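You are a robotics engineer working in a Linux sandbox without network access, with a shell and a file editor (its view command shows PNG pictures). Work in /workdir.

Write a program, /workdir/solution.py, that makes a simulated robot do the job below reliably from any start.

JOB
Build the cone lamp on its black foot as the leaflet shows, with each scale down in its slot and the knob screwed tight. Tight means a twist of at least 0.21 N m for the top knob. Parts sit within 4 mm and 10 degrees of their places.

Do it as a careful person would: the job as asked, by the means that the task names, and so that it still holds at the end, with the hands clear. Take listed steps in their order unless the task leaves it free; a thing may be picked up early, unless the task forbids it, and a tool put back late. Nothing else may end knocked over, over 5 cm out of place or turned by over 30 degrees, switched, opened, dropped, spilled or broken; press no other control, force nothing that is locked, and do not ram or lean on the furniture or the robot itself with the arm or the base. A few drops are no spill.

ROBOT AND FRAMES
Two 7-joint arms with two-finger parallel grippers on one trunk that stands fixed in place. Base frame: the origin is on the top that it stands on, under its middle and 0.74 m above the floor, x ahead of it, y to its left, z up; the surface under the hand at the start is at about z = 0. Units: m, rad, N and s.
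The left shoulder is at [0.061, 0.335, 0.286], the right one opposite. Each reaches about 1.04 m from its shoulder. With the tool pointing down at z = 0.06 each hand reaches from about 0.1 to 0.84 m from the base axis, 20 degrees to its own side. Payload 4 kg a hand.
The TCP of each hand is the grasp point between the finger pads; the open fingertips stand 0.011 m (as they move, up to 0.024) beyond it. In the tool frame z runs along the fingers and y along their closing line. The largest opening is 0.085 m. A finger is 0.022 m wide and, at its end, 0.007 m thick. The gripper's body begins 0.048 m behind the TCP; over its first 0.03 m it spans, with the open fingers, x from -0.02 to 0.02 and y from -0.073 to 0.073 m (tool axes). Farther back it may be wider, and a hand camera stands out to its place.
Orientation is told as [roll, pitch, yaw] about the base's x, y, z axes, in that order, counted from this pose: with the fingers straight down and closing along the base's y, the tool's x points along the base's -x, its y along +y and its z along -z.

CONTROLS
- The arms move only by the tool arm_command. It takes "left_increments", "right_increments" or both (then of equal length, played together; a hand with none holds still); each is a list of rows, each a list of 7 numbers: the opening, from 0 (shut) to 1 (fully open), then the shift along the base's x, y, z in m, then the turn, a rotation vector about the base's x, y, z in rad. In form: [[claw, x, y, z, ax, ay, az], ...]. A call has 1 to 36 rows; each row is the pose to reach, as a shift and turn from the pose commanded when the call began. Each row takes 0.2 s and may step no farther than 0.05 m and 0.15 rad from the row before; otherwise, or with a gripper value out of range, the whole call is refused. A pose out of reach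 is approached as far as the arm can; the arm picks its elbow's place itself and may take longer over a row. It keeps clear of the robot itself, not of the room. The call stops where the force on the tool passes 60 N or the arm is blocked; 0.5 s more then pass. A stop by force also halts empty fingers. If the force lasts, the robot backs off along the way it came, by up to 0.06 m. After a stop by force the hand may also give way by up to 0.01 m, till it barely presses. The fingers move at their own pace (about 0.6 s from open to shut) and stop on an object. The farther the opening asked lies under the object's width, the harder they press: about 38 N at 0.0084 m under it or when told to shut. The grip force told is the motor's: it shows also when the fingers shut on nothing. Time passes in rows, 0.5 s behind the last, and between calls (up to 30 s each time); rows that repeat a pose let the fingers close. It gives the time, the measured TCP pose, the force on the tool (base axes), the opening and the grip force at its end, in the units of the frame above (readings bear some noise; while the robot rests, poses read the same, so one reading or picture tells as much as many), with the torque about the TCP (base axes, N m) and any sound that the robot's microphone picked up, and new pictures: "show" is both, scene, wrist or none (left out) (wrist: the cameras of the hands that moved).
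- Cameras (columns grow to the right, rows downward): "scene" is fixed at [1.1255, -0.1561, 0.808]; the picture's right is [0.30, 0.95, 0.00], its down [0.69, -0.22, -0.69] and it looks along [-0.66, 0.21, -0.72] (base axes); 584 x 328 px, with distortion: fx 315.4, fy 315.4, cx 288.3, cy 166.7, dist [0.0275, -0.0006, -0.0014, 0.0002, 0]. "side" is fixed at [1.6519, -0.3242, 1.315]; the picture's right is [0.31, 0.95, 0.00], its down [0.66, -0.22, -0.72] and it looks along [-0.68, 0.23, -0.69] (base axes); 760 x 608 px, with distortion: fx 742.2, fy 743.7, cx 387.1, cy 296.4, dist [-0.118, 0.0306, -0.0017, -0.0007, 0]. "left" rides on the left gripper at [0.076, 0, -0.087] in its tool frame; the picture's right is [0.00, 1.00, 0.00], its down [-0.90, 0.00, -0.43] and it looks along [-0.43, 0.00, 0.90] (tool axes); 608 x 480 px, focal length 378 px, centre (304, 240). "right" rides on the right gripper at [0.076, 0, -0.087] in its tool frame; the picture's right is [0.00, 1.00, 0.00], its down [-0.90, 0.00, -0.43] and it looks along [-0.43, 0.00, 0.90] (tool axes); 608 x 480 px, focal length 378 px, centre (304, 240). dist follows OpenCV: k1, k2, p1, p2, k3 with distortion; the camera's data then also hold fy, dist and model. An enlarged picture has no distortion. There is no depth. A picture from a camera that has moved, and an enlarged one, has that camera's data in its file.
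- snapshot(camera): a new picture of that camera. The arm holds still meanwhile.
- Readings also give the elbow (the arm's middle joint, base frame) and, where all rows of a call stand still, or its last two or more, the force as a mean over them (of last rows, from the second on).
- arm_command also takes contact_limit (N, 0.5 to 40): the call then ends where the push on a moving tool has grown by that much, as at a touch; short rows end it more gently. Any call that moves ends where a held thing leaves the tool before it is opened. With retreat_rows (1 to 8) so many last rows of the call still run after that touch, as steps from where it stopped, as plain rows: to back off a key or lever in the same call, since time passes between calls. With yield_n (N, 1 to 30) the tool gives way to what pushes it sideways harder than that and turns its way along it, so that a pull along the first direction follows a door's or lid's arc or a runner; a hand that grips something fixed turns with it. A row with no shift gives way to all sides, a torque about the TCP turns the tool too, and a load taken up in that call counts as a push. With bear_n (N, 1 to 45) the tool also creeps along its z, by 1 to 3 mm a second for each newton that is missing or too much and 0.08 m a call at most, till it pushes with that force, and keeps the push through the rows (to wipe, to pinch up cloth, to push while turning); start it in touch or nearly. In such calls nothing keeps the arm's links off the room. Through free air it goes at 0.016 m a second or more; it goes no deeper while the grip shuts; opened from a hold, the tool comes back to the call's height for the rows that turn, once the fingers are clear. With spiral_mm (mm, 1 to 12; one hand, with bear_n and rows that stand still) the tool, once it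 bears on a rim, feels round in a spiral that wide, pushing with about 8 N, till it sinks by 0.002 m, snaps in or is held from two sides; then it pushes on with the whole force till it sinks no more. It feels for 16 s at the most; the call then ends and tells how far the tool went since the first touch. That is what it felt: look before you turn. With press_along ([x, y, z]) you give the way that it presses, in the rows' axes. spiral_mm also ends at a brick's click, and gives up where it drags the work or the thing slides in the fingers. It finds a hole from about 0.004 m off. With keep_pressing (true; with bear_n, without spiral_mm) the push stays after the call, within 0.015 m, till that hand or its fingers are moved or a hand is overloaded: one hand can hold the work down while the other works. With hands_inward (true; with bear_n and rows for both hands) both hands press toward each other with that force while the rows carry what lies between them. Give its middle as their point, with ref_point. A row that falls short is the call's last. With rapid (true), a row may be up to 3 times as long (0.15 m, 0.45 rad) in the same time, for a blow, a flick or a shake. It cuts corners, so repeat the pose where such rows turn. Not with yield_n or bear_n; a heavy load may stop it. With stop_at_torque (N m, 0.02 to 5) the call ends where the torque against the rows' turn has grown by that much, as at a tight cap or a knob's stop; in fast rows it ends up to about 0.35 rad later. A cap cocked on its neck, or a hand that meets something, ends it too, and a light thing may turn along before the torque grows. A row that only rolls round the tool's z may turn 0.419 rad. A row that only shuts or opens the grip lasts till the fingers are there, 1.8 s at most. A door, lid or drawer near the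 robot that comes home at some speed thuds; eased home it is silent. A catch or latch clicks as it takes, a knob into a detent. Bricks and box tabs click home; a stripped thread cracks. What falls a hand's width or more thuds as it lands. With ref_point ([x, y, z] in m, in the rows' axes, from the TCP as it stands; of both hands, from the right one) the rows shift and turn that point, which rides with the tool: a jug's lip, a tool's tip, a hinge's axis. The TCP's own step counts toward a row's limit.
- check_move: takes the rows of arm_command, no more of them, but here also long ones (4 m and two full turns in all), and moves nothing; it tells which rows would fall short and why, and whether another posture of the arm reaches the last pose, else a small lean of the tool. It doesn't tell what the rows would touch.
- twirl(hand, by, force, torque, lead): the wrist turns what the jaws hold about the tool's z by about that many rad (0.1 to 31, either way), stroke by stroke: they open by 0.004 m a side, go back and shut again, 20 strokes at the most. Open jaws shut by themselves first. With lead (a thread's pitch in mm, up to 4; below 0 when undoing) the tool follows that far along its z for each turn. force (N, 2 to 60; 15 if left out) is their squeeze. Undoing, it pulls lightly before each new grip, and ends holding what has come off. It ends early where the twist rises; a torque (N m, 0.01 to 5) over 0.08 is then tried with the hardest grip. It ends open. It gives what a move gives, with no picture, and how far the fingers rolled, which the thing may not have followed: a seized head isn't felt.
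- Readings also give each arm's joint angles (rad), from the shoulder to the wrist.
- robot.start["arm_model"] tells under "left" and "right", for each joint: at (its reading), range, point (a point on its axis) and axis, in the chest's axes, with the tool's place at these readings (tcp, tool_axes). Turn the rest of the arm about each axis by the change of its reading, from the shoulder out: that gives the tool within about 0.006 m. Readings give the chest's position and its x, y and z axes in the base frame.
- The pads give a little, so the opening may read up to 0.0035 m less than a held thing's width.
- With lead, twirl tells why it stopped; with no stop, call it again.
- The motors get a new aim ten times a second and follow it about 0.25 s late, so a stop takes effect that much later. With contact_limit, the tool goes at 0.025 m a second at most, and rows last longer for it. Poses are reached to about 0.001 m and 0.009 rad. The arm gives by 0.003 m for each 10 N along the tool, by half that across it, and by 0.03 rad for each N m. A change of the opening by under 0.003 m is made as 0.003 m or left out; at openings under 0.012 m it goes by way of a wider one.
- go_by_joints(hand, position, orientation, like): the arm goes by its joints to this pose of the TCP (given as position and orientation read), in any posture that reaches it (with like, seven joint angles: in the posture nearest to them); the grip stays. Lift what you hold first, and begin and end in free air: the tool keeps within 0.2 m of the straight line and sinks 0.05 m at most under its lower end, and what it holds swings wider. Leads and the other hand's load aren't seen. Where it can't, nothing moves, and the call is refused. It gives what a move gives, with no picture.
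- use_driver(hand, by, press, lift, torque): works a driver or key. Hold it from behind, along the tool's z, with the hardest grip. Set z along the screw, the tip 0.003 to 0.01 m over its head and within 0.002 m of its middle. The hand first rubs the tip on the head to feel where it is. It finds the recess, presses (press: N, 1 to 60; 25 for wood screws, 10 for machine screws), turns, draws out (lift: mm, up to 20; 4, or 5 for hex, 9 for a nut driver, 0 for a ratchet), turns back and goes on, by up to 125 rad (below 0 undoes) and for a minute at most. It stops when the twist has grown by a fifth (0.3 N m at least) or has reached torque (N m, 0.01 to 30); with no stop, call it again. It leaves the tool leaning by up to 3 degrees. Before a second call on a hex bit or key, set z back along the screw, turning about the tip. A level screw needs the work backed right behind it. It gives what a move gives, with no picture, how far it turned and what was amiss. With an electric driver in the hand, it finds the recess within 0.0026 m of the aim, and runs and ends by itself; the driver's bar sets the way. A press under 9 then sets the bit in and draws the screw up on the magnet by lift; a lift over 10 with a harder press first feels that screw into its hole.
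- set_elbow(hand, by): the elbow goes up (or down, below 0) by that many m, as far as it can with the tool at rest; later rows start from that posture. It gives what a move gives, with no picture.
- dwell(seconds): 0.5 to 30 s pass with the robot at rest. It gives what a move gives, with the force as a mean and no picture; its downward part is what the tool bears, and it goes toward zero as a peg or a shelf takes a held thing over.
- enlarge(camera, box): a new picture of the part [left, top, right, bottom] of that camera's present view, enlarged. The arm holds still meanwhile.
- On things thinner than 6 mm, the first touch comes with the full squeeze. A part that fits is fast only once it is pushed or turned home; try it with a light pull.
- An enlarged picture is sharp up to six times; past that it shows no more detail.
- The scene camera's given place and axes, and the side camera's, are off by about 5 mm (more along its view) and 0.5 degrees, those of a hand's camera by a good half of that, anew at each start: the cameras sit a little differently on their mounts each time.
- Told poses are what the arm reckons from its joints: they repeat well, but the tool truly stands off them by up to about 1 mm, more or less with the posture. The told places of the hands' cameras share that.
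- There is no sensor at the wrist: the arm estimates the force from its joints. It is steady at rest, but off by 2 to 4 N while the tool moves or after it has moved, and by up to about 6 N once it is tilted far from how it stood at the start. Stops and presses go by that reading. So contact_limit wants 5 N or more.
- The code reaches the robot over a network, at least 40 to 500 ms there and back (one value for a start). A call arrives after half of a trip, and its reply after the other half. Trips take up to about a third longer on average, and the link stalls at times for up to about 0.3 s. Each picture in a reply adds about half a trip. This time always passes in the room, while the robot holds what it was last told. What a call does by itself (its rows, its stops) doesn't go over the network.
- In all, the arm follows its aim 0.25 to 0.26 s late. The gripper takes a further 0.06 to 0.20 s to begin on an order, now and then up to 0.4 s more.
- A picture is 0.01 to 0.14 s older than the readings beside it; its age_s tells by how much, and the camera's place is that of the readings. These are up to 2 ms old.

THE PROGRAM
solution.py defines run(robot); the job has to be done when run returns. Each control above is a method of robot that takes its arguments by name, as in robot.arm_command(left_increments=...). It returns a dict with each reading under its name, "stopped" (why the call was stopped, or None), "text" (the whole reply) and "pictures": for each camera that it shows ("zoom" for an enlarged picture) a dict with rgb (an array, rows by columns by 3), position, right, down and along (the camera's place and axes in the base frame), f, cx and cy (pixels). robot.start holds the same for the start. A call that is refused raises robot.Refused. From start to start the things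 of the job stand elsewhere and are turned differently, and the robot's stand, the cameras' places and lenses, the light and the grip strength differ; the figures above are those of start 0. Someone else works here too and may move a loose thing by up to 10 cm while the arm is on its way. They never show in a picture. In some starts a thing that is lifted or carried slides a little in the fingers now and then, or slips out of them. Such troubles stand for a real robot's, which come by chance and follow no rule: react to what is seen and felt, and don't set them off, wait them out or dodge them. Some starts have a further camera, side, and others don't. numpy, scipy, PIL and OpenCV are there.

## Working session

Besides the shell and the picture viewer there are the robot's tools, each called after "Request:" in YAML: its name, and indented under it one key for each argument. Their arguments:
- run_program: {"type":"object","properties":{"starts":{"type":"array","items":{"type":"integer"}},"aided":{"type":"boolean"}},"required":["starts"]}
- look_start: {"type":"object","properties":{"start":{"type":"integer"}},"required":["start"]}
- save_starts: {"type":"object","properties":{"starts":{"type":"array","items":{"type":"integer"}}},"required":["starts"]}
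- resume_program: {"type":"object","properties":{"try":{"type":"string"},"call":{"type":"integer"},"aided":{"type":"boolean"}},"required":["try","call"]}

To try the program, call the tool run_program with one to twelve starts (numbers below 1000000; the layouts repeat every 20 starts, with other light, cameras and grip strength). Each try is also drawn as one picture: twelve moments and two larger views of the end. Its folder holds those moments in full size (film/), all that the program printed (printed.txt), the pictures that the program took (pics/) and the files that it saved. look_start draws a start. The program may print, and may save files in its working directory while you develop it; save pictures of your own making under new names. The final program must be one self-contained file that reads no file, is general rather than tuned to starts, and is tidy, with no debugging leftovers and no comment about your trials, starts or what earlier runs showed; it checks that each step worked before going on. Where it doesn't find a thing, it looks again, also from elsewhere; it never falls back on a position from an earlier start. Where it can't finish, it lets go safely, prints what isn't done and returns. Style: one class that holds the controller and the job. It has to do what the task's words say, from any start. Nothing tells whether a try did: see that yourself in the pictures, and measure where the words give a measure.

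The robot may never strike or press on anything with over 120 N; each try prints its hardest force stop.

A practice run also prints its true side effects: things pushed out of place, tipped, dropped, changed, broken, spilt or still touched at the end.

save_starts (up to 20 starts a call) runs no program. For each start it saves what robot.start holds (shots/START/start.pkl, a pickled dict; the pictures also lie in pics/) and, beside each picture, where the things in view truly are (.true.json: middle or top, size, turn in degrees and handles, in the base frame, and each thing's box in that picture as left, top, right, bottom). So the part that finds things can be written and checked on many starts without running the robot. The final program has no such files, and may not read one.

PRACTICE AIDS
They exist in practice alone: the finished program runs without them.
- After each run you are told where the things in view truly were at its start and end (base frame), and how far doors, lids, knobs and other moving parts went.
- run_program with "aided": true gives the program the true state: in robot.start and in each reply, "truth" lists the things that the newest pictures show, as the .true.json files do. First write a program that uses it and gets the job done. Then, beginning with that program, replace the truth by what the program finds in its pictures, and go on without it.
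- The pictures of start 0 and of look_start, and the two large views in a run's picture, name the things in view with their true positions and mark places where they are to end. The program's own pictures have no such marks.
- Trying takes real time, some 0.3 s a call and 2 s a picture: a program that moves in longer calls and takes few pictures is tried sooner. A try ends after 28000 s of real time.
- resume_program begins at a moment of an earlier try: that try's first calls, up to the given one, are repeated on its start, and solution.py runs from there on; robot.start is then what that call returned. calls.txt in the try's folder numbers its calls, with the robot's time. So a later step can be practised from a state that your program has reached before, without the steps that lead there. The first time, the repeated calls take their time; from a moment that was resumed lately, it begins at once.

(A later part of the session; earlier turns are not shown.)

```bash
cd /workdir && wc -l src/*.py && cat build.sh && ls
```

```text
  168 src/a_geom.py
  136 src/b_models.py
  210 src/c_vision.py
   73 src/d_arm.py
  787 src/e_job.py
    5 src/z_run.py
 1379 total
#!/bin/bash
# build.sh [final | MAINFILE]
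cd /workdir
if [ "$1" = final ]; then cat src/[a-z]_*.py > solution.py; else
{ cat src/[a-y]_*.py; echo; echo "STEPS=[n for n in 'survey thread insert_scale move_up set_knob tighten_knob search follow clear_round_foot set_aside drag hand_over review'.split() if hasattr(Lamp,n)]"; echo "def MAIN(d): d.build()"; cat dev.py; [ -n "$1" ] && cat $1; } > solution.py; fi
python -c "import solution"
build.sh
cal1.pkl
cal1.py
core.py
dev.py
devlib.py
dv.py
e1.py
e2.py
ed.py
fitleaf.py
grid.py
k1.py
k2.py
k3.py
kin.py
lastv.py
leafL.pkl
leafM.pkl
leafS.pkl
lg.py
m1.py
m2.py
m3.py
m4.py
mk.sh
mont.py
mounts.pkl
off.py
pics
pv.py
rect.py
runs
shots
solution.py
src
src_024
st.py
start0
summ.py
t1.py
t10.py
t2.py
t3.py
t4.py
t5.py
t6.py
t7.py
t8.py
t9.py
v
vo.py
x1.py
x2.py
```

```bash
cd /workdir && cat src/a_geom.py src/b_models.py
```

```text
"""Builds the cone lamp: sleeve, three rings with their scales, and the knob.

Poses are 4 x 4 matrices in the base frame. Things are found by fitting the edges of their
models to the hand cameras' pictures, on the table as well as in the fingers.
"""
import contextlib
import itertools
from functools import partial
from types import SimpleNamespace as Record

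import cv2
import numpy as np
from numpy.linalg import inv, norm
from scipy.optimize import least_squares, linear_sum_assignment
from scipy.spatial import cKDTree
from scipy.spatial.transform import Rotation

MM, DEG = 1e-3, np.pi / 180
HANDS = ("left", "right")
NO_FACES = np.zeros((0, 3, 3))


# ---------------------------------------------------------------- poses

def length(v):
    return np.sqrt(np.einsum("...i,...i", v, v))


def unit(v):
    return v / np.maximum(length(v), 1e-12)[..., None]


def wrap(angle):
    return (angle + np.pi) % (2 * np.pi) - np.pi


def pose(x=0.0, y=0.0, z=0.0, rx=0.0, ry=0.0, rz=0.0):
    """A shift and a rotation vector as a matrix; arrays give a stack of matrices."""
    six = np.stack(np.broadcast_arrays(x, y, z, rx, ry, rz), -1).astype(float)
    flat = six.reshape(-1, 6)
    poses = np.tile(np.eye(4), (len(flat), 1, 1))
    poses[:, :3, :3] = Rotation.from_rotvec(flat[:, 3:]).as_matrix()
    poses[:, :3, 3] = flat[:, :3]
    return poses.reshape(six.shape[:-1] + (4, 4))


def twist(T):
    """The shift and the rotation vector of a pose."""
    return np.concatenate([T[..., :3, 3], Rotation.from_matrix(T[..., :3, :3]).as_rotvec()], -1)


def carry(T, points):
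    return np.asarray(points) @ np.swapaxes(T[..., :3, :3], -1, -2) + T[..., None, :3, 3]


def heading(T):
    return np.arctan2(T[..., 1, 0], T[..., 0, 0])


def lean(T):
    return np.arccos(np.clip(T[..., 2, 2], -1, 1))


def spread(**ranges):
    """All poses on a grid; each coordinate is given as (reach either way, step)."""
    axes = [np.arange(-round(reach / step), round(reach / step) + 1) * step for reach, step in ranges.values()]
    return pose(**{name: grid.ravel() for name, grid in zip(ranges, np.meshgrid(*axes))})


def tool(yaw=0.0, tilt=0.0):
    """Fingers down, the camera behind them as seen along yaw; a tilt points them along yaw."""
    return pose(rz=yaw) @ pose(ry=np.pi - tilt)


# ---------------------------------------------------------------- shapes

def skin(grid, tone=0):
    """Edge samples, triangles and surface points of a sheet given as a grid of vertices in mm.

    An edge sample holds its point, its tangent, the normals of the faces beside it (zero where
    the edge is sharp, and so seen from all sides) and the tone: 1 if darker on its left, -1 if
    lighter, 0 if that depends on the light.
    """
    grid = np.asarray(grid, float) * MM
    a, b, c, d = grid[:-1, :-1], grid[:-1, 1:], grid[1:, 1:], grid[1:, :-1]
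    normals = unit(np.cross(c - a, d - b))
    edges = []
    for G, N in ((grid, normals), (grid.swapaxes(0, 1), normals.swapaxes(0, 1))):
        closed = len(G) > 2 and np.allclose(G[0], G[-1])
        N = np.pad(N, ((1, 1), (0, 0), (0, 0)), "wrap" if closed else "constant")
        for i, j in np.ndindex(len(G) - closed, G.shape[1] - 1):
            step, sides = G[i, j + 1] - G[i, j], np.r_[N[i, j], N[i + 1, j]]
            bend = sides[:3] @ sides[3:]
            count = int(norm(step) / (3 * MM) + 0.9) * (bend < 0.9999)
            edges += [np.r_[G[i, j] + step * (k + 0.5) / count, unit(step), sides * (bend > 0.6), tone]
                      for k in range(count)]
    faces = np.concatenate([np.stack(corners, 2).reshape(-1, 3, 3) for corners in ((a, b, c), (a, c, d))])
    faces = faces[norm(np.cross(faces[:, 1] - faces[:, 0], faces[:, 2] - faces[:, 0]), axis=1) > 1e-10]
    down, across = (np.linspace(0, G.shape[0] - 1, int(norm(np.diff(G, axis=0), axis=2).max() / (2.5 * MM) + 1)
                                * (G.shape[0] - 1) + 1) for G in (grid, grid.swapaxes(0, 1)))
    cloud = cv2.remap(grid.astype(np.float32), *np.meshgrid(across.astype(np.float32), down.astype(np.float32)),
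                      cv2.INTER_LINEAR, borderMode=cv2.BORDER_REPLICATE).reshape(-1, 3)
    return Record(edges=np.array(edges).reshape(-1, 13), faces=faces, cloud=cloud)


def outline(corners, tone):
    """A flat mark such as the mouth of a hole, counter-clockwise as seen from outside."""
    corners = np.asarray(corners, float) * MM
    edges = []
    for a, b in zip(corners[:-1], corners[1:]):
        count = int(norm(b - a) / (2 * MM) + 0.9)
        edges += [np.r_[a + (b - a) * (k + 1) / (count + 1), unit(b - a), np.zeros(6), tone] for k in range(count)]
    return Record(edges=np.array(edges), faces=NO_FACES, cloud=np.zeros((0, 3)))


def polygon(radius, z, sides=32):
    """Corners round the z axis; the radius is that of the flats, one of which faces x."""
    angles = (np.arange(sides + 1) + 0.5) * 2 * np.pi / sides
    corner = radius / np.cos(np.pi / sides) if sides < 12 else radius * (1 + 3.3 / sides ** 2)
    return np.c_[corner * np.cos(angles), corner * np.sin(angles), np.full(sides + 1, z)]


def lathe(profile, sides=32):
    return skin([polygon(radius, z, sides) for radius, z in profile])


def oblong(x, y, z):
    return np.array([[x[i], y[j], z] for i, j in ((0, 0), (1, 0), (1, 1), (0, 1), (0, 0))], float)


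def block(x, y, z):
    mid_x, mid_y = [np.mean(x)] * 2, [np.mean(y)] * 2
    return skin([oblong(mid_x, mid_y, z[0]), oblong(x, y, z[0]), oblong(x, y, z[1]), oblong(mid_x, mid_y, z[1])])


def plain(shape):
    """A shape that is in the way but whose edges are not looked for."""
    return Record(edges=shape.edges[:0], faces=shape.faces, cloud=shape.cloud)


def moved(T, shape):
    turned = (shape.edges[:, 3:12].reshape(-1, 3) @ T[:3, :3].T).reshape(-1, 9)
    return Record(edges=np.c_[carry(T, shape.edges[:, :3]), turned, shape.edges[:, 12]],
                  faces=carry(T, shape.faces), cloud=carry(T, shape.cloud))


def evenly(rows, count):
    return rows[np.linspace(0, len(rows) - 1, min(len(rows), count)).astype(int)]


def thinned(points, cell):
    return points[np.unique(np.round(points / cell), axis=0, return_index=True)[1]]


def join(*pieces, **facts):
    edges, faces, cloud = (np.concatenate([getattr(piece, name) for piece in pieces])
                           for name in ("edges", "faces", "cloud"))
    return Record(edges=edges, faces=faces, cloud=thinned(cloud.astype(float), 2.5 * MM), **facts)


def leaf(stations, camber):
    """A cupped leaf from its middle line; each station is (outward, up, half width)."""
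    x, z, half = np.array(stations, float).T
    along = unit(np.gradient(np.c_[x, z], axis=0))
    y = half[:, None] * np.linspace(-1, 1, 7)
    drop = camber * y ** 2
    return skin(np.stack([x[:, None] + along[:, 1:] * drop, y, z[:, None] - along[:, :1] * drop], -1))



# ---------------------------------------------------------------- the hand

CAMERA = pose(0.076, 0, -0.087) @ pose(ry=-25.46 * DEG) @ pose(rz=90 * DEG)


def fingertip(opening):
    """How far the fingertips stand beyond the TCP at an opening."""
    return np.interp(opening, [0, 0.03, 0.056, 0.07, 0.085], [0.0245, 0.0238, 0.0205, 0.017, 0.011])


def finger_faces(opening):
    half, tip = opening / MM / 2, fingertip(opening) / MM
    boxes = [((-11, 11), (half, half + 7), (tip - 38, tip)), ((-13, 13), (half + 2, half + 14), (tip - 45, tip - 12)),
             ((-19, 19), (half + 4, half + 28), (-60, tip - 38))]
    return np.concatenate([block(x, side * np.array(y), z).faces for x, y, z in boxes for side in (1, -1)])


def hand_balls(opening):
    """The hand as balls in the tool frame: centre, radius and the room that each should keep."""
    half, tip = opening / MM / 2, fingertip(opening) / MM
    body = 28 + 0.8 * half
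    groups = [((-7.4, 0, 7.4), [half + 3.5], [tip - 3.6], 3.6, 1.5),
              ((-7.4, 0, 7.4), [half + 3.5], tip - np.array([10, 17, 25, 33]), 3.7, 3),
              ((-6, 6), [half + 8], tip - np.array([19, 30, 40]), 7, 4),
              ((-7, 7), [half + 16], (-29, -44), 13, 6),
              ((-10, 10), (body / 5, body * 3 / 5, body), (-58, -72), 11, 7),
              ((75, 95), [12], (-90, -108), 15, 10),
              ((-42,), [14], (-95, -118), 17, 10),
              ((-18, 18), [18], [-98], 21, 10),
              ((0,), [0], (-130, -170, -210, -250), 46, 15),
              ((0,), [0], [-310], 62, 20)]
    return MM * np.unique([(x, side * y, z, radius, room) for xs, ys, zs, radius, room in groups
                           for x, y, z, side in itertools.product(xs, ys, zs, (1, -1))], axis=0)


# ---------------------------------------------------------------- the kit, in mm
# A rest is a way in which a part lies on a level surface: its pose there, and the point, the
# width and the hue of a spot on it that stands out from above. Redness is log(red / green).

DARK, WHITE, BROWN = (-0.33, -0.33, -0.33), (0, 0, 1), (1.5, -1.7, -0.3)


def round_grips(width, floor, tilts, sides=24, ends=(pose(),)):
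    """Ways to hold a round part by a wall whose free height begins at floor."""
    tools, costs = [], []
    for (tilt, cost), yaw, end in itertools.product(tilts.items(), np.arange(sides) * 2 * np.pi / sides, ends):
        corner = np.clip(tilt / 45, -1, 1) * 7 * MM
        low = 4 * MM + (7 * MM - abs(corner)) * abs(np.sin(tilt * DEG))
        tools.append(end @ pose(z=floor * MM + low) @ tool(yaw, tilt * DEG)
                     @ pose(-corner, 0, 4 * MM - fingertip(width * MM)))
        costs.append(cost)
    return Record(tools=np.array(tools), costs=np.array(costs), width=width * MM)


def head_grips():
    """Ways to hold a scale by its head, clear of the leaf's neck and with the leaf in view."""
    slants = np.arange(-20, 21, 5)
    tips = pose(-(7.2 + slants / 8) * MM, 0, (1.8 + np.abs(slants) / 8) * MM, ry=slants * DEG)
    return Record(tools=tips @ tool(np.pi) @ pose(z=-fingertip(12 * MM)), costs=np.abs(slants) / 8, width=12 * MM)


def ring(name, radius, slot_radius, slot_angles, hub, grips):
    slots = pose(rz=np.array(slot_angles) * DEG) @ pose(x=slot_radius * MM, z=10 * MM)
    mouths = [outline(carry(slot, oblong((-3.2, 3.2), (-5.2, 5.2), 0) * MM) / MM, 1) for slot in slots]
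    body = [plain(lathe([(0, 0), (radius, 0), (radius, 10), (0, 10)])), outline(polygon(6.2, hub, 6), 1),
            outline(polygon(radius, 10, 120), 0)]
    if hub > 10:
        body += [plain(lathe([(15, 10), (15, hub), (0, hub)])), outline(polygon(15, hub, 48), -1)]
    return join(*body, *mouths, name=name, slots=slots, height=hub * MM, fold=len(slots), grips=grips,
                redness=(0.0, 0.55), rests=[(pose(), (0, 0, hub), 12, DARK)],
                touches=pose(x=((15 if hub > 10 else radius) - 6) * MM)
                @ round_grips(0, hub + 4, dict.fromkeys((0, -15, -30, -45, 15, 30), 0), 18).tools)


def scale(name, pitches, camber, stations):
    tab = skin([oblong((0, 0), (0, 0), -9.5), oblong((-1.8, 1.8), (-3.8, 3.8), -9.5),
                oblong((-3, 3), (-5, 5), -8.3), oblong((-3, 3), (-5, 5), 0)])
    shape = join(HEAD, plain(tab), leaf(stations, camber), name=name, fold=1, grips=head_grips())
    shape.rests = [(pose(z=-carry(T, shape.cloud)[:, 2].min()) @ T, (1.5, 0, 7), 14, DARK)
                   for T in pose(ry=np.array(pitches) * DEG)]
    return shape


def rack(kind, rows):
    slots = np.array([pose(rz=row * np.pi) @ pose(0.016, y) for row in range(rows) for y in (-0.1, 0, 0.1)])
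    board = join(plain(block((-25, 25), (-135, 135), (-10, 0))), plain(block((-6, 6), (-125, 125), (-92, -10))),
                 outline(oblong((-25, 25), (-135, 135), 0), 0), name="rack", slots=slots, kind=kind)
    return join(board, *(moved(slot, kind) for slot in slots), board=board, slots=slots, fold=rows,
                name=f"rack of {kind.name}s", rests=[(pose(), (17.5, 0, 14), 13, DARK)])


HEAD = skin([oblong((1, 1), (0, 0), 0), oblong((-6, 9), (-6, 6), 0), oblong((-6, 9), (-6, 6), 13.3),
             oblong((-5.3, 8.3), (-5.3, 5.3), 14), oblong((1, 1), (0, 0), 14)])
FOOT = join(lathe([(55.9, 10), (55.9, 24.5), (53, 28), (45, 30), (0, 30)]),
            lathe([(6, 30), (6, 197), (4.55, 200), (0, 200)], 6),
            lathe([(2.85, 200), (2.85, 217), (2.05, 218), (0, 218)], 12), name="foot")
FOOT_RIM = join(outline(polygon(55.9, 24.5, 64), 1), name="foot", fold=0,
                rests=[(pose(z=-10 * MM), (0, 0, 24.5), 112, DARK)])
POST_TIP = join(outline(polygon(6, 197, 6), -1), outline(polygon(4.55, 200, 6), -1), outline(polygon(2.05, 218, 16), -1))
SLEEVE = join(lathe([(0, 0), (17, 0), (17, 85), (0, 85)], 48), outline(polygon(7.5, 85), 1),
              outline(polygon(7.5, 0)[::-1], 1), name="sleeve", height=85 * MM, fold=0, redness=(-0.2, 0.35),
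              grips=round_grips(34, 60, {-60: 0, -52: 0.3, -70: 0.3, 50: 1, 60: 1, -25: 1, 0: 1}, 24,
                                (pose(), pose(z=85 * MM, rx=np.pi))),
              rests=[(pose(), (0, 0, 85), 15, DARK), (pose(z=17 * MM, ry=90 * DEG), (0, 0, 42), 40, WHITE)])
KNOB = join(lathe([(0, 0), (9, 0), (9, 21)]), lathe([(0, 21), (15.8, 21), (15.8, 30), (0, 30)], 16),
            outline(polygon(15.8, 30, 16), 0), outline(polygon(3, 0, 16)[::-1], 1),
            name="knob", height=30 * MM, fold=16, redness=(0.3, 1.2),
            grips=round_grips(31.5, 18, {0: 0, -20: 1, 20: 1, -40: 1.5, 40: 1.5, -55: 2}, 16),
            turning_grips=round_grips(31.5, 19, {0: 0}, 16),
            grips_from_below=round_grips(18, -14, {0: 0, -20: 0.5, 20: 0.5}, 16, [pose(rx=np.pi)]),
            rests=[(pose(), (0, 0, 28), 31, BROWN), (pose(z=30 * MM, rx=np.pi), (0, 0, 20), 31, BROWN)])
RINGS = [ring("large ring", 56, 46, range(0, 360, 60), 40, round_grips(30, 15, {-35: 0, -45: 0.5, 35: 1, 0: 0.5})),
         ring("medium ring", 46, 36, range(30, 360, 60), 35, round_grips(30, 14, {0: 0.2, -25: 0, -40: 0.5, 25: 1})),
         ring("small ring", 29, 20, range(0, 360, 120), 10,
              round_grips(58, 1.8, {0: 0, -20: 0.7, 20: 1, -35: 1, -48: 1.5, -55: 1.7, -62: 2, 40: 2}, 36))]
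SCALES = [
    scale("large scale", (-57, 112), 0.0071, [
        (5.5, 10.4, 5.8), (11.1, 10.2, 9.1), (16.0, 7.8, 16.2), (20.0, 3.1, 23.0), (24.4, -3.7, 28.9),
        (28.2, -11.5, 31.6), (31.2, -20.1, 33.6), (33.4, -29.0, 33.6), (35.4, -38.5, 33.1),
        (37.2, -48.0, 29.3), (38.8, -57.5, 24.4), (40.3, -67.6, 13.4), (41.5, -77.7, 1.4)]),
    scale("medium scale", (-45, 128), 0.0084, [
        (5.5, 10.4, 5.7), (10.5, 10.2, 8.3), (15.1, 8.1, 11.7), (19.6, 4.9, 17.2), (25.1, 0.1, 24.6),
        (30.3, -5.8, 28.4), (34.9, -12.6, 31.1), (38.6, -20.0, 32.1), (42.1, -28.0, 32.1),
        (45.1, -36.3, 29.0), (47.5, -44.6, 24.1), (49.5, -53.6, 14.2), (51.0, -62.7, 1.1)]),
    scale("small scale", (-29, 140), 0.0081, [
        (5.5, 10.4, 5.6), (9.6, 10.5, 7.8), (13.6, 9.4, 10.2), (17.6, 7.5, 15.1), (22.8, 4.4, 23.8),
        (27.9, 0.6, 28.4), (32.8, -4.0, 31.7), (37.3, -9.0, 32.7), (41.6, -14.7, 32.8),
        (45.5, -20.6, 30.1), (49.1, -26.8, 26.2), (52.3, -33.6, 17.2), (55.0, -40.6, 2.4)])]
RACKS = [rack(kind, rows) for kind, rows in zip(SCALES, (2, 2, 1))]
LEAFLET = join(plain(skin([[(x, y, z) for x in (-240, 340)] for y, z in ((-185, 0), (-262, 295), (-335, 295))])), name="leaflet")
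SHADE = join(plain(lathe([(56, 47), (88, 47), (88, 120), (75, 160), (29, 213)])), name="finished shade")
MAT_TOP, RACK_TOP, FOOT_TOP, HEX_TOP, POST_TOP = 10 * MM, 101.7 * MM, 30.3 * MM, 200 * MM, 218 * MM
THREAD_TOP, TAB = 205.5 * MM, 9.5 * MM
```

```bash
cd /workdir && cat src/c_vision.py
```

```text
# ---------------------------------------------------------------- pictures

def project(view, points):
    seen = (points - view.T[:3, 3]) @ view.T[:3, :3]
    return seen[..., :2] / np.maximum(seen[..., 2:], 1e-3) * view.f + view.centre


def onto(view, pixels, height):
    """Where the rays of pixels meet a level plane."""
    rays = np.c_[(pixels - view.centre) / view.f, np.ones(len(pixels))] @ view.T[:3, :3].T
    return view.T[:3, 3] + rays * (height - view.T[2, 3]) / rays[:, 2:]


def inside(view, pixels):
    return ((pixels > 3) & (pixels < np.array(view.rgb.shape[1::-1]) - 4)).all(-1)


def covered(view, points, faces):
    """Which points lie behind one of the triangles."""
    eye = view.T[:3, 3]
    if not len(points):
        return np.zeros(0, bool)
    pixels, corners = project(view, points), project(view, faces)
    corners = faces[((corners.max(1) > pixels.min(0)) & (corners.min(1) < pixels.max(0))).all(1)] - eye
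    planes = np.cross(corners[:, [1, 2, 0]], corners[:, [2, 0, 1]])
    volume = (planes[:, 0] * corners[:, 0]).sum(1)
    planes = (planes / np.where(np.abs(volume) < 1e-14, np.inf, volume)[:, None, None]).astype(np.float32)
    rays = (points - eye - 1.5 * MM * unit(points - eye)).astype(np.float32)
    a, b, c = (rays @ planes[:, k].T for k in range(3))
    return ((a > 0) & (b > 0) & (c > 0) & (a + b + c > 1)).any(1)


def visible(view, shape, T, others=()):
    """The edge samples of a shape that show in a view."""
    edges = shape.edges
    sight = carry(inv(T), view.T[None, :3, 3]) - edges[:, :3]
    edges = edges[(edges[:, 6:9] * sight).sum(1) * (edges[:, 9:12] * sight).sum(1) <= 0]
    edges = evenly(edges[inside(view, project(view, carry(T, edges[:, :3])))], 400)
    faces = np.concatenate([carry(T, shape.faces), view.fingers, *others])
    return edges[~covered(view, carry(T, edges[:, :3]), faces)]


def traced(view, edges, T):
    """The pixels of edge samples and their normals in the picture."""
    local = (inv(view.T) @ T).astype(np.float32)
    seen = carry(local, edges[:, :3].astype(np.float32))
    tangent = edges[:, 3:6].astype(np.float32) @ np.swapaxes(local[..., :3, :3], -1, -2)
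    flat = seen[..., :2] / np.maximum(seen[..., 2:], 1e-3)
    along = unit(tangent[..., :2] - flat * tangent[..., 2:])
    return flat * np.float32(view.f) + view.centre.astype(np.float32), along[..., ::-1] * np.float32([-1, 1])


def contrast(change, tone):
    return length(change) * (tone * (change[..., 0] + change[..., 1]) >= 0)


def resolution(view, T):
    """Pixels to the metre at a pose."""
    return view.f / max((T[:3, 3] - view.T[:3, 3]) @ view.T[:3, 2], 0.02)


def support(view, edges, poses, slack):
    """For many poses, how well the picture has edges within some pixels of the samples."""
    shrink = 2 ** max(0, round(np.log2(max(slack, 1e-3)) * 2) / 2)
    if shrink not in view.slopes:
        small = cv2.resize(view.root, None, fx=1 / shrink, fy=1 / shrink, interpolation=cv2.INTER_AREA)
        small = cv2.GaussianBlur(small, (0, 0), 0.6)
        view.slopes[shrink] = [cv2.Sobel(small, cv2.CV_32F, k, 1 - k) / 4 for k in (1, 0)]
    scores = []
    for chunk in np.array_split(poses, len(poses) // 2000 + 1):
        pixels, normal = traced(view, edges, chunk)
        spots = ((pixels + 0.5) / shrink - 0.5).astype(np.float32)
        gx, gy = (cv2.remap(slope, spots, None, cv2.INTER_LINEAR) for slope in view.slopes[shrink])
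        nx, ny = normal[..., :1].astype(np.float32), normal[..., 1:].astype(np.float32)
        gain = contrast(gx * nx + gy * ny, edges[:, 12]) - length(gx * ny - gy * nx)
        scores.append((gain / (np.abs(gain) + 1.0)).mean(1))
    return np.concatenate(scores)


def probe(view, edges, T, reach):
    """Looks across each edge sample for the picture's edge: its pixel, normal and strength."""
    pixels, normal = traced(view, edges, T)
    steps = np.arange(-int(reach) - 4, int(reach) + 5)
    lines = pixels[:, None] + steps[:, None] * normal[:, None]
    aside = normal[:, None, ::-1] * [1, -1]
    before, at, after = (cv2.remap(view.root, (lines + k * aside).astype(np.float32), None, cv2.INTER_LINEAR,
                                   borderMode=cv2.BORDER_REPLICATE) for k in (-1.5, 0, 1.5))
    profile = (before + at + after) / 3
    strength = contrast(profile[:, 2:] - profile[:, :-2], edges[:, 12:])
    askew = length(after - before)[:, 2:-2]
    peaks = (strength[:, 1:-1] >= strength[:, 2:]) & (strength[:, 1:-1] >= strength[:, :-2])
    clean = np.maximum(strength[:, 1:-1] - 0.8 * askew, 0) * peaks
    likely = np.sqrt(clean) * np.exp(-0.5 * (steps[2:-2] / (0.6 * reach + 0.5)) ** 2)
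    best, rows = likely.argmax(1), np.arange(len(edges))
    a, b, c = (strength[rows, best + k] for k in range(3))
    offset = steps[best + 2] + np.clip(0.5 * (a - c) / np.minimum(a - 2 * b + c, -1e-6), -0.5, 0.5)
    return pixels + offset[:, None] * normal, normal, clean[rows, best]


def misfit(view, edges, T, found):
    return ((project(view, carry(T, edges[:, :3])) - found[0]) * found[1]).sum(-1)


def plausible(shape, T, views, others):
    """Whether one of the views shows a fair part of a loose shape, about as red as it should be."""
    if not hasattr(shape, "redness"):
        return True
    samples, faces, redness = carry(T, evenly(shape.cloud, 150)), [carry(T, shape.faces), *others], []
    for view in views:
        points = samples[inside(view, project(view, samples))]
        points = points[~covered(view, points, np.concatenate([view.fingers, *faces]))]
        columns, rows = np.round(project(view, points)).astype(int).T
        redness.append(2 * np.log(view.root[rows, columns, 0] / view.root[rows, columns, 1]))
    low, high = shape.redness
    return max(map(len, redness)) > 18 and low < np.percentile(np.concatenate(redness), 65) < high


def refine(shape, T, views, give, slack, others=()):
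    """Fits a pose to the edges in the views.

    give tells how far each of the pose's own six coordinates may plausibly change. The result
    holds the pose, the number of edge samples that should show and the share of them that do.
    """
    steps = pose(*(1e-5 * np.vstack([np.zeros(6), np.eye(6)])).T)
    prior, change, start = np.diag(np.asarray(give, float) ** -2), np.zeros(6), T
    for k, part in enumerate((1, 0.7, 0.45, 0.25, 0, 0)):
        if k % 2 == 0:
            shown = [(view, edges) for view in views for edges in [visible(view, shape, T, others)] if len(edges) > 7]
        if not shown:
            return Record(T=start, share=0.0, count=0)
        reaches = [max(2, part * slack * resolution(view, T)) for view, _ in shown]
        found = [probe(view, edges, T, reach) for (view, edges), reach in zip(shown, reaches)]
        width = np.concatenate([np.full(len(f[2]), reach / 4) for f, reach in zip(found, reaches)])
        strength = np.concatenate([f[2] for f in found])
        for _ in range(4):
            trial = start @ pose(*change) @ steps
            errors = np.hstack([misfit(view, edges, trial, f) for (view, edges), f in zip(shown, found)])
            slope = (errors[1:] - errors[0]) / 1e-5
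            weight = strength ** 2 / (strength ** 2 + 0.5) / (width ** 2 + errors[0] ** 2) / 4
            change -= np.linalg.solve((slope * weight) @ slope.T + prior, (slope * weight) @ errors[0] + prior @ change)
        T = start @ pose(*change)
    hits = np.exp(-0.5 * errors[0] ** 2) * np.clip(strength / 0.5 - 0.4, 0, 1)
    return Record(T=T, share=hits.mean(), count=len(hits))


def spots(view, width, height, hue, count, others):
    """The places, at a height, of the most marked spots of a hue and about that width."""
    sigma = width * view.f / max(view.T[2, 3] - height, 0.05) / 2.8
    shrink = max(1.0, sigma / 4)
    shade = np.log(view.root) @ np.float32(hue)
    shade = cv2.resize(shade, None, fx=1 / shrink, fy=1 / shrink, interpolation=cv2.INTER_AREA)
    inner, outer = (cv2.GaussianBlur(shade, (0, 0), k * sigma / shrink) for k in (0.8, 1.3))
    mark = inner - outer
    rows, columns = np.nonzero((mark == cv2.dilate(mark, np.ones((7, 7)))) & (mark > 0.005))
    pixels = (np.c_[columns, rows][np.argsort(-mark[rows, columns])] + 0.5) * shrink - 0.5
    places = onto(view, pixels[:5 * count], height)
    return places[~covered(view, places, np.concatenate([view.fingers, *others]))][:count]


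def best_poses(shape, T, guesses, view, slack, count, others=(), edges=None):
    """The few guesses, unlike each other, that the picture supports best."""
    edges = visible(view, shape, T, others) if edges is None else edges
    if len(edges) < 8 or not len(guesses):
        return [T]
    for samples, keep in ((31, 1500), (150, 100)):
        if len(guesses) > keep or keep == 100:
            scores = support(view, evenly(edges, samples), guesses, slack * resolution(view, T))
            guesses = guesses[np.argsort(-scores)[:keep]]
    chosen = []
    while len(guesses) and len(chosen) < count:
        chosen.append(guesses[0])
        gaps = cKDTree(carry(guesses[0], edges[:, :3])).query(carry(guesses, evenly(edges, 20)[:, :3]))[0]
        guesses = guesses[gaps.mean(1) > slack + MM]
    return chosen


def merit(fit):
    return fit.share * fit.count / (fit.count + 25)


def locate(shape, T, views, guesses, give, slack, others=()):
    """The best fit among guesses round a pose."""
    starts = best_poses(shape, T, guesses, views[-1], slack, 3, others)
    return max((refine(shape, start, views, give, 2 * slack, others) for start in starts), key=merit)


def detect(shape, views, level, give, others=()):
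    """Searches whole pictures for a shape that rests at a level, and gives the best fit."""
    fits = []
    for rest, mark, width, hue in shape.rests:
        mark = carry(rest, np.array([mark]) * MM)[0]
        lying, upright = pose(*-mark) @ rest, shape.fold or abs(rest[2, 2]) > 0.99
        step = min(7.5 * DEG, 3.5 * MM / norm(carry(lying, shape.edges[:, :3])[:, :2], axis=1).mean())
        turns = np.arange(0, 2 * np.pi / (shape.fold or 2), step) if shape.fold or not upright else np.zeros(1)
        stray = (1.5 + width / 7) * MM
        shifts = spread(x=(stray, 2.5 * MM) if upright else (0.03, 5 * MM), y=(stray, 2.5 * MM))
        above = Record(T=pose(z=0.45, rx=np.pi), f=300, centre=300, rgb=np.zeros((600, 600)), fingers=NO_FACES)
        edges = visible(above, shape, lying)
        for view in views:
            places = spots(view, width * MM, level + mark[2], hue, 40 if upright else 12, others)
            guesses = pose(*places.T)[:, None, None] @ pose(rz=turns)[:, None] @ shifts @ lying
            middle = pose(*onto(view, view.centre[None], level + mark[2])[0])
            for T in best_poses(shape, middle, guesses.reshape(-1, 4, 4), view, 2.5 * MM, 3, edges=edges):
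                fits.append(refine(shape, T, [view], give, 5 * MM, others))
    likely = (fit for fit in sorted(fits, key=merit, reverse=True) if plausible(shape, fit.T, views, others))
    fits = [refine(shape, fit.T, views, give, 4 * MM, others) for fit in itertools.islice(likely, 5)]
    fits = [fit for fit in fits if plausible(shape, fit.T, views, others)]
    return max(fits, key=merit, default=Record(T=pose(), share=0.0, count=0))
```

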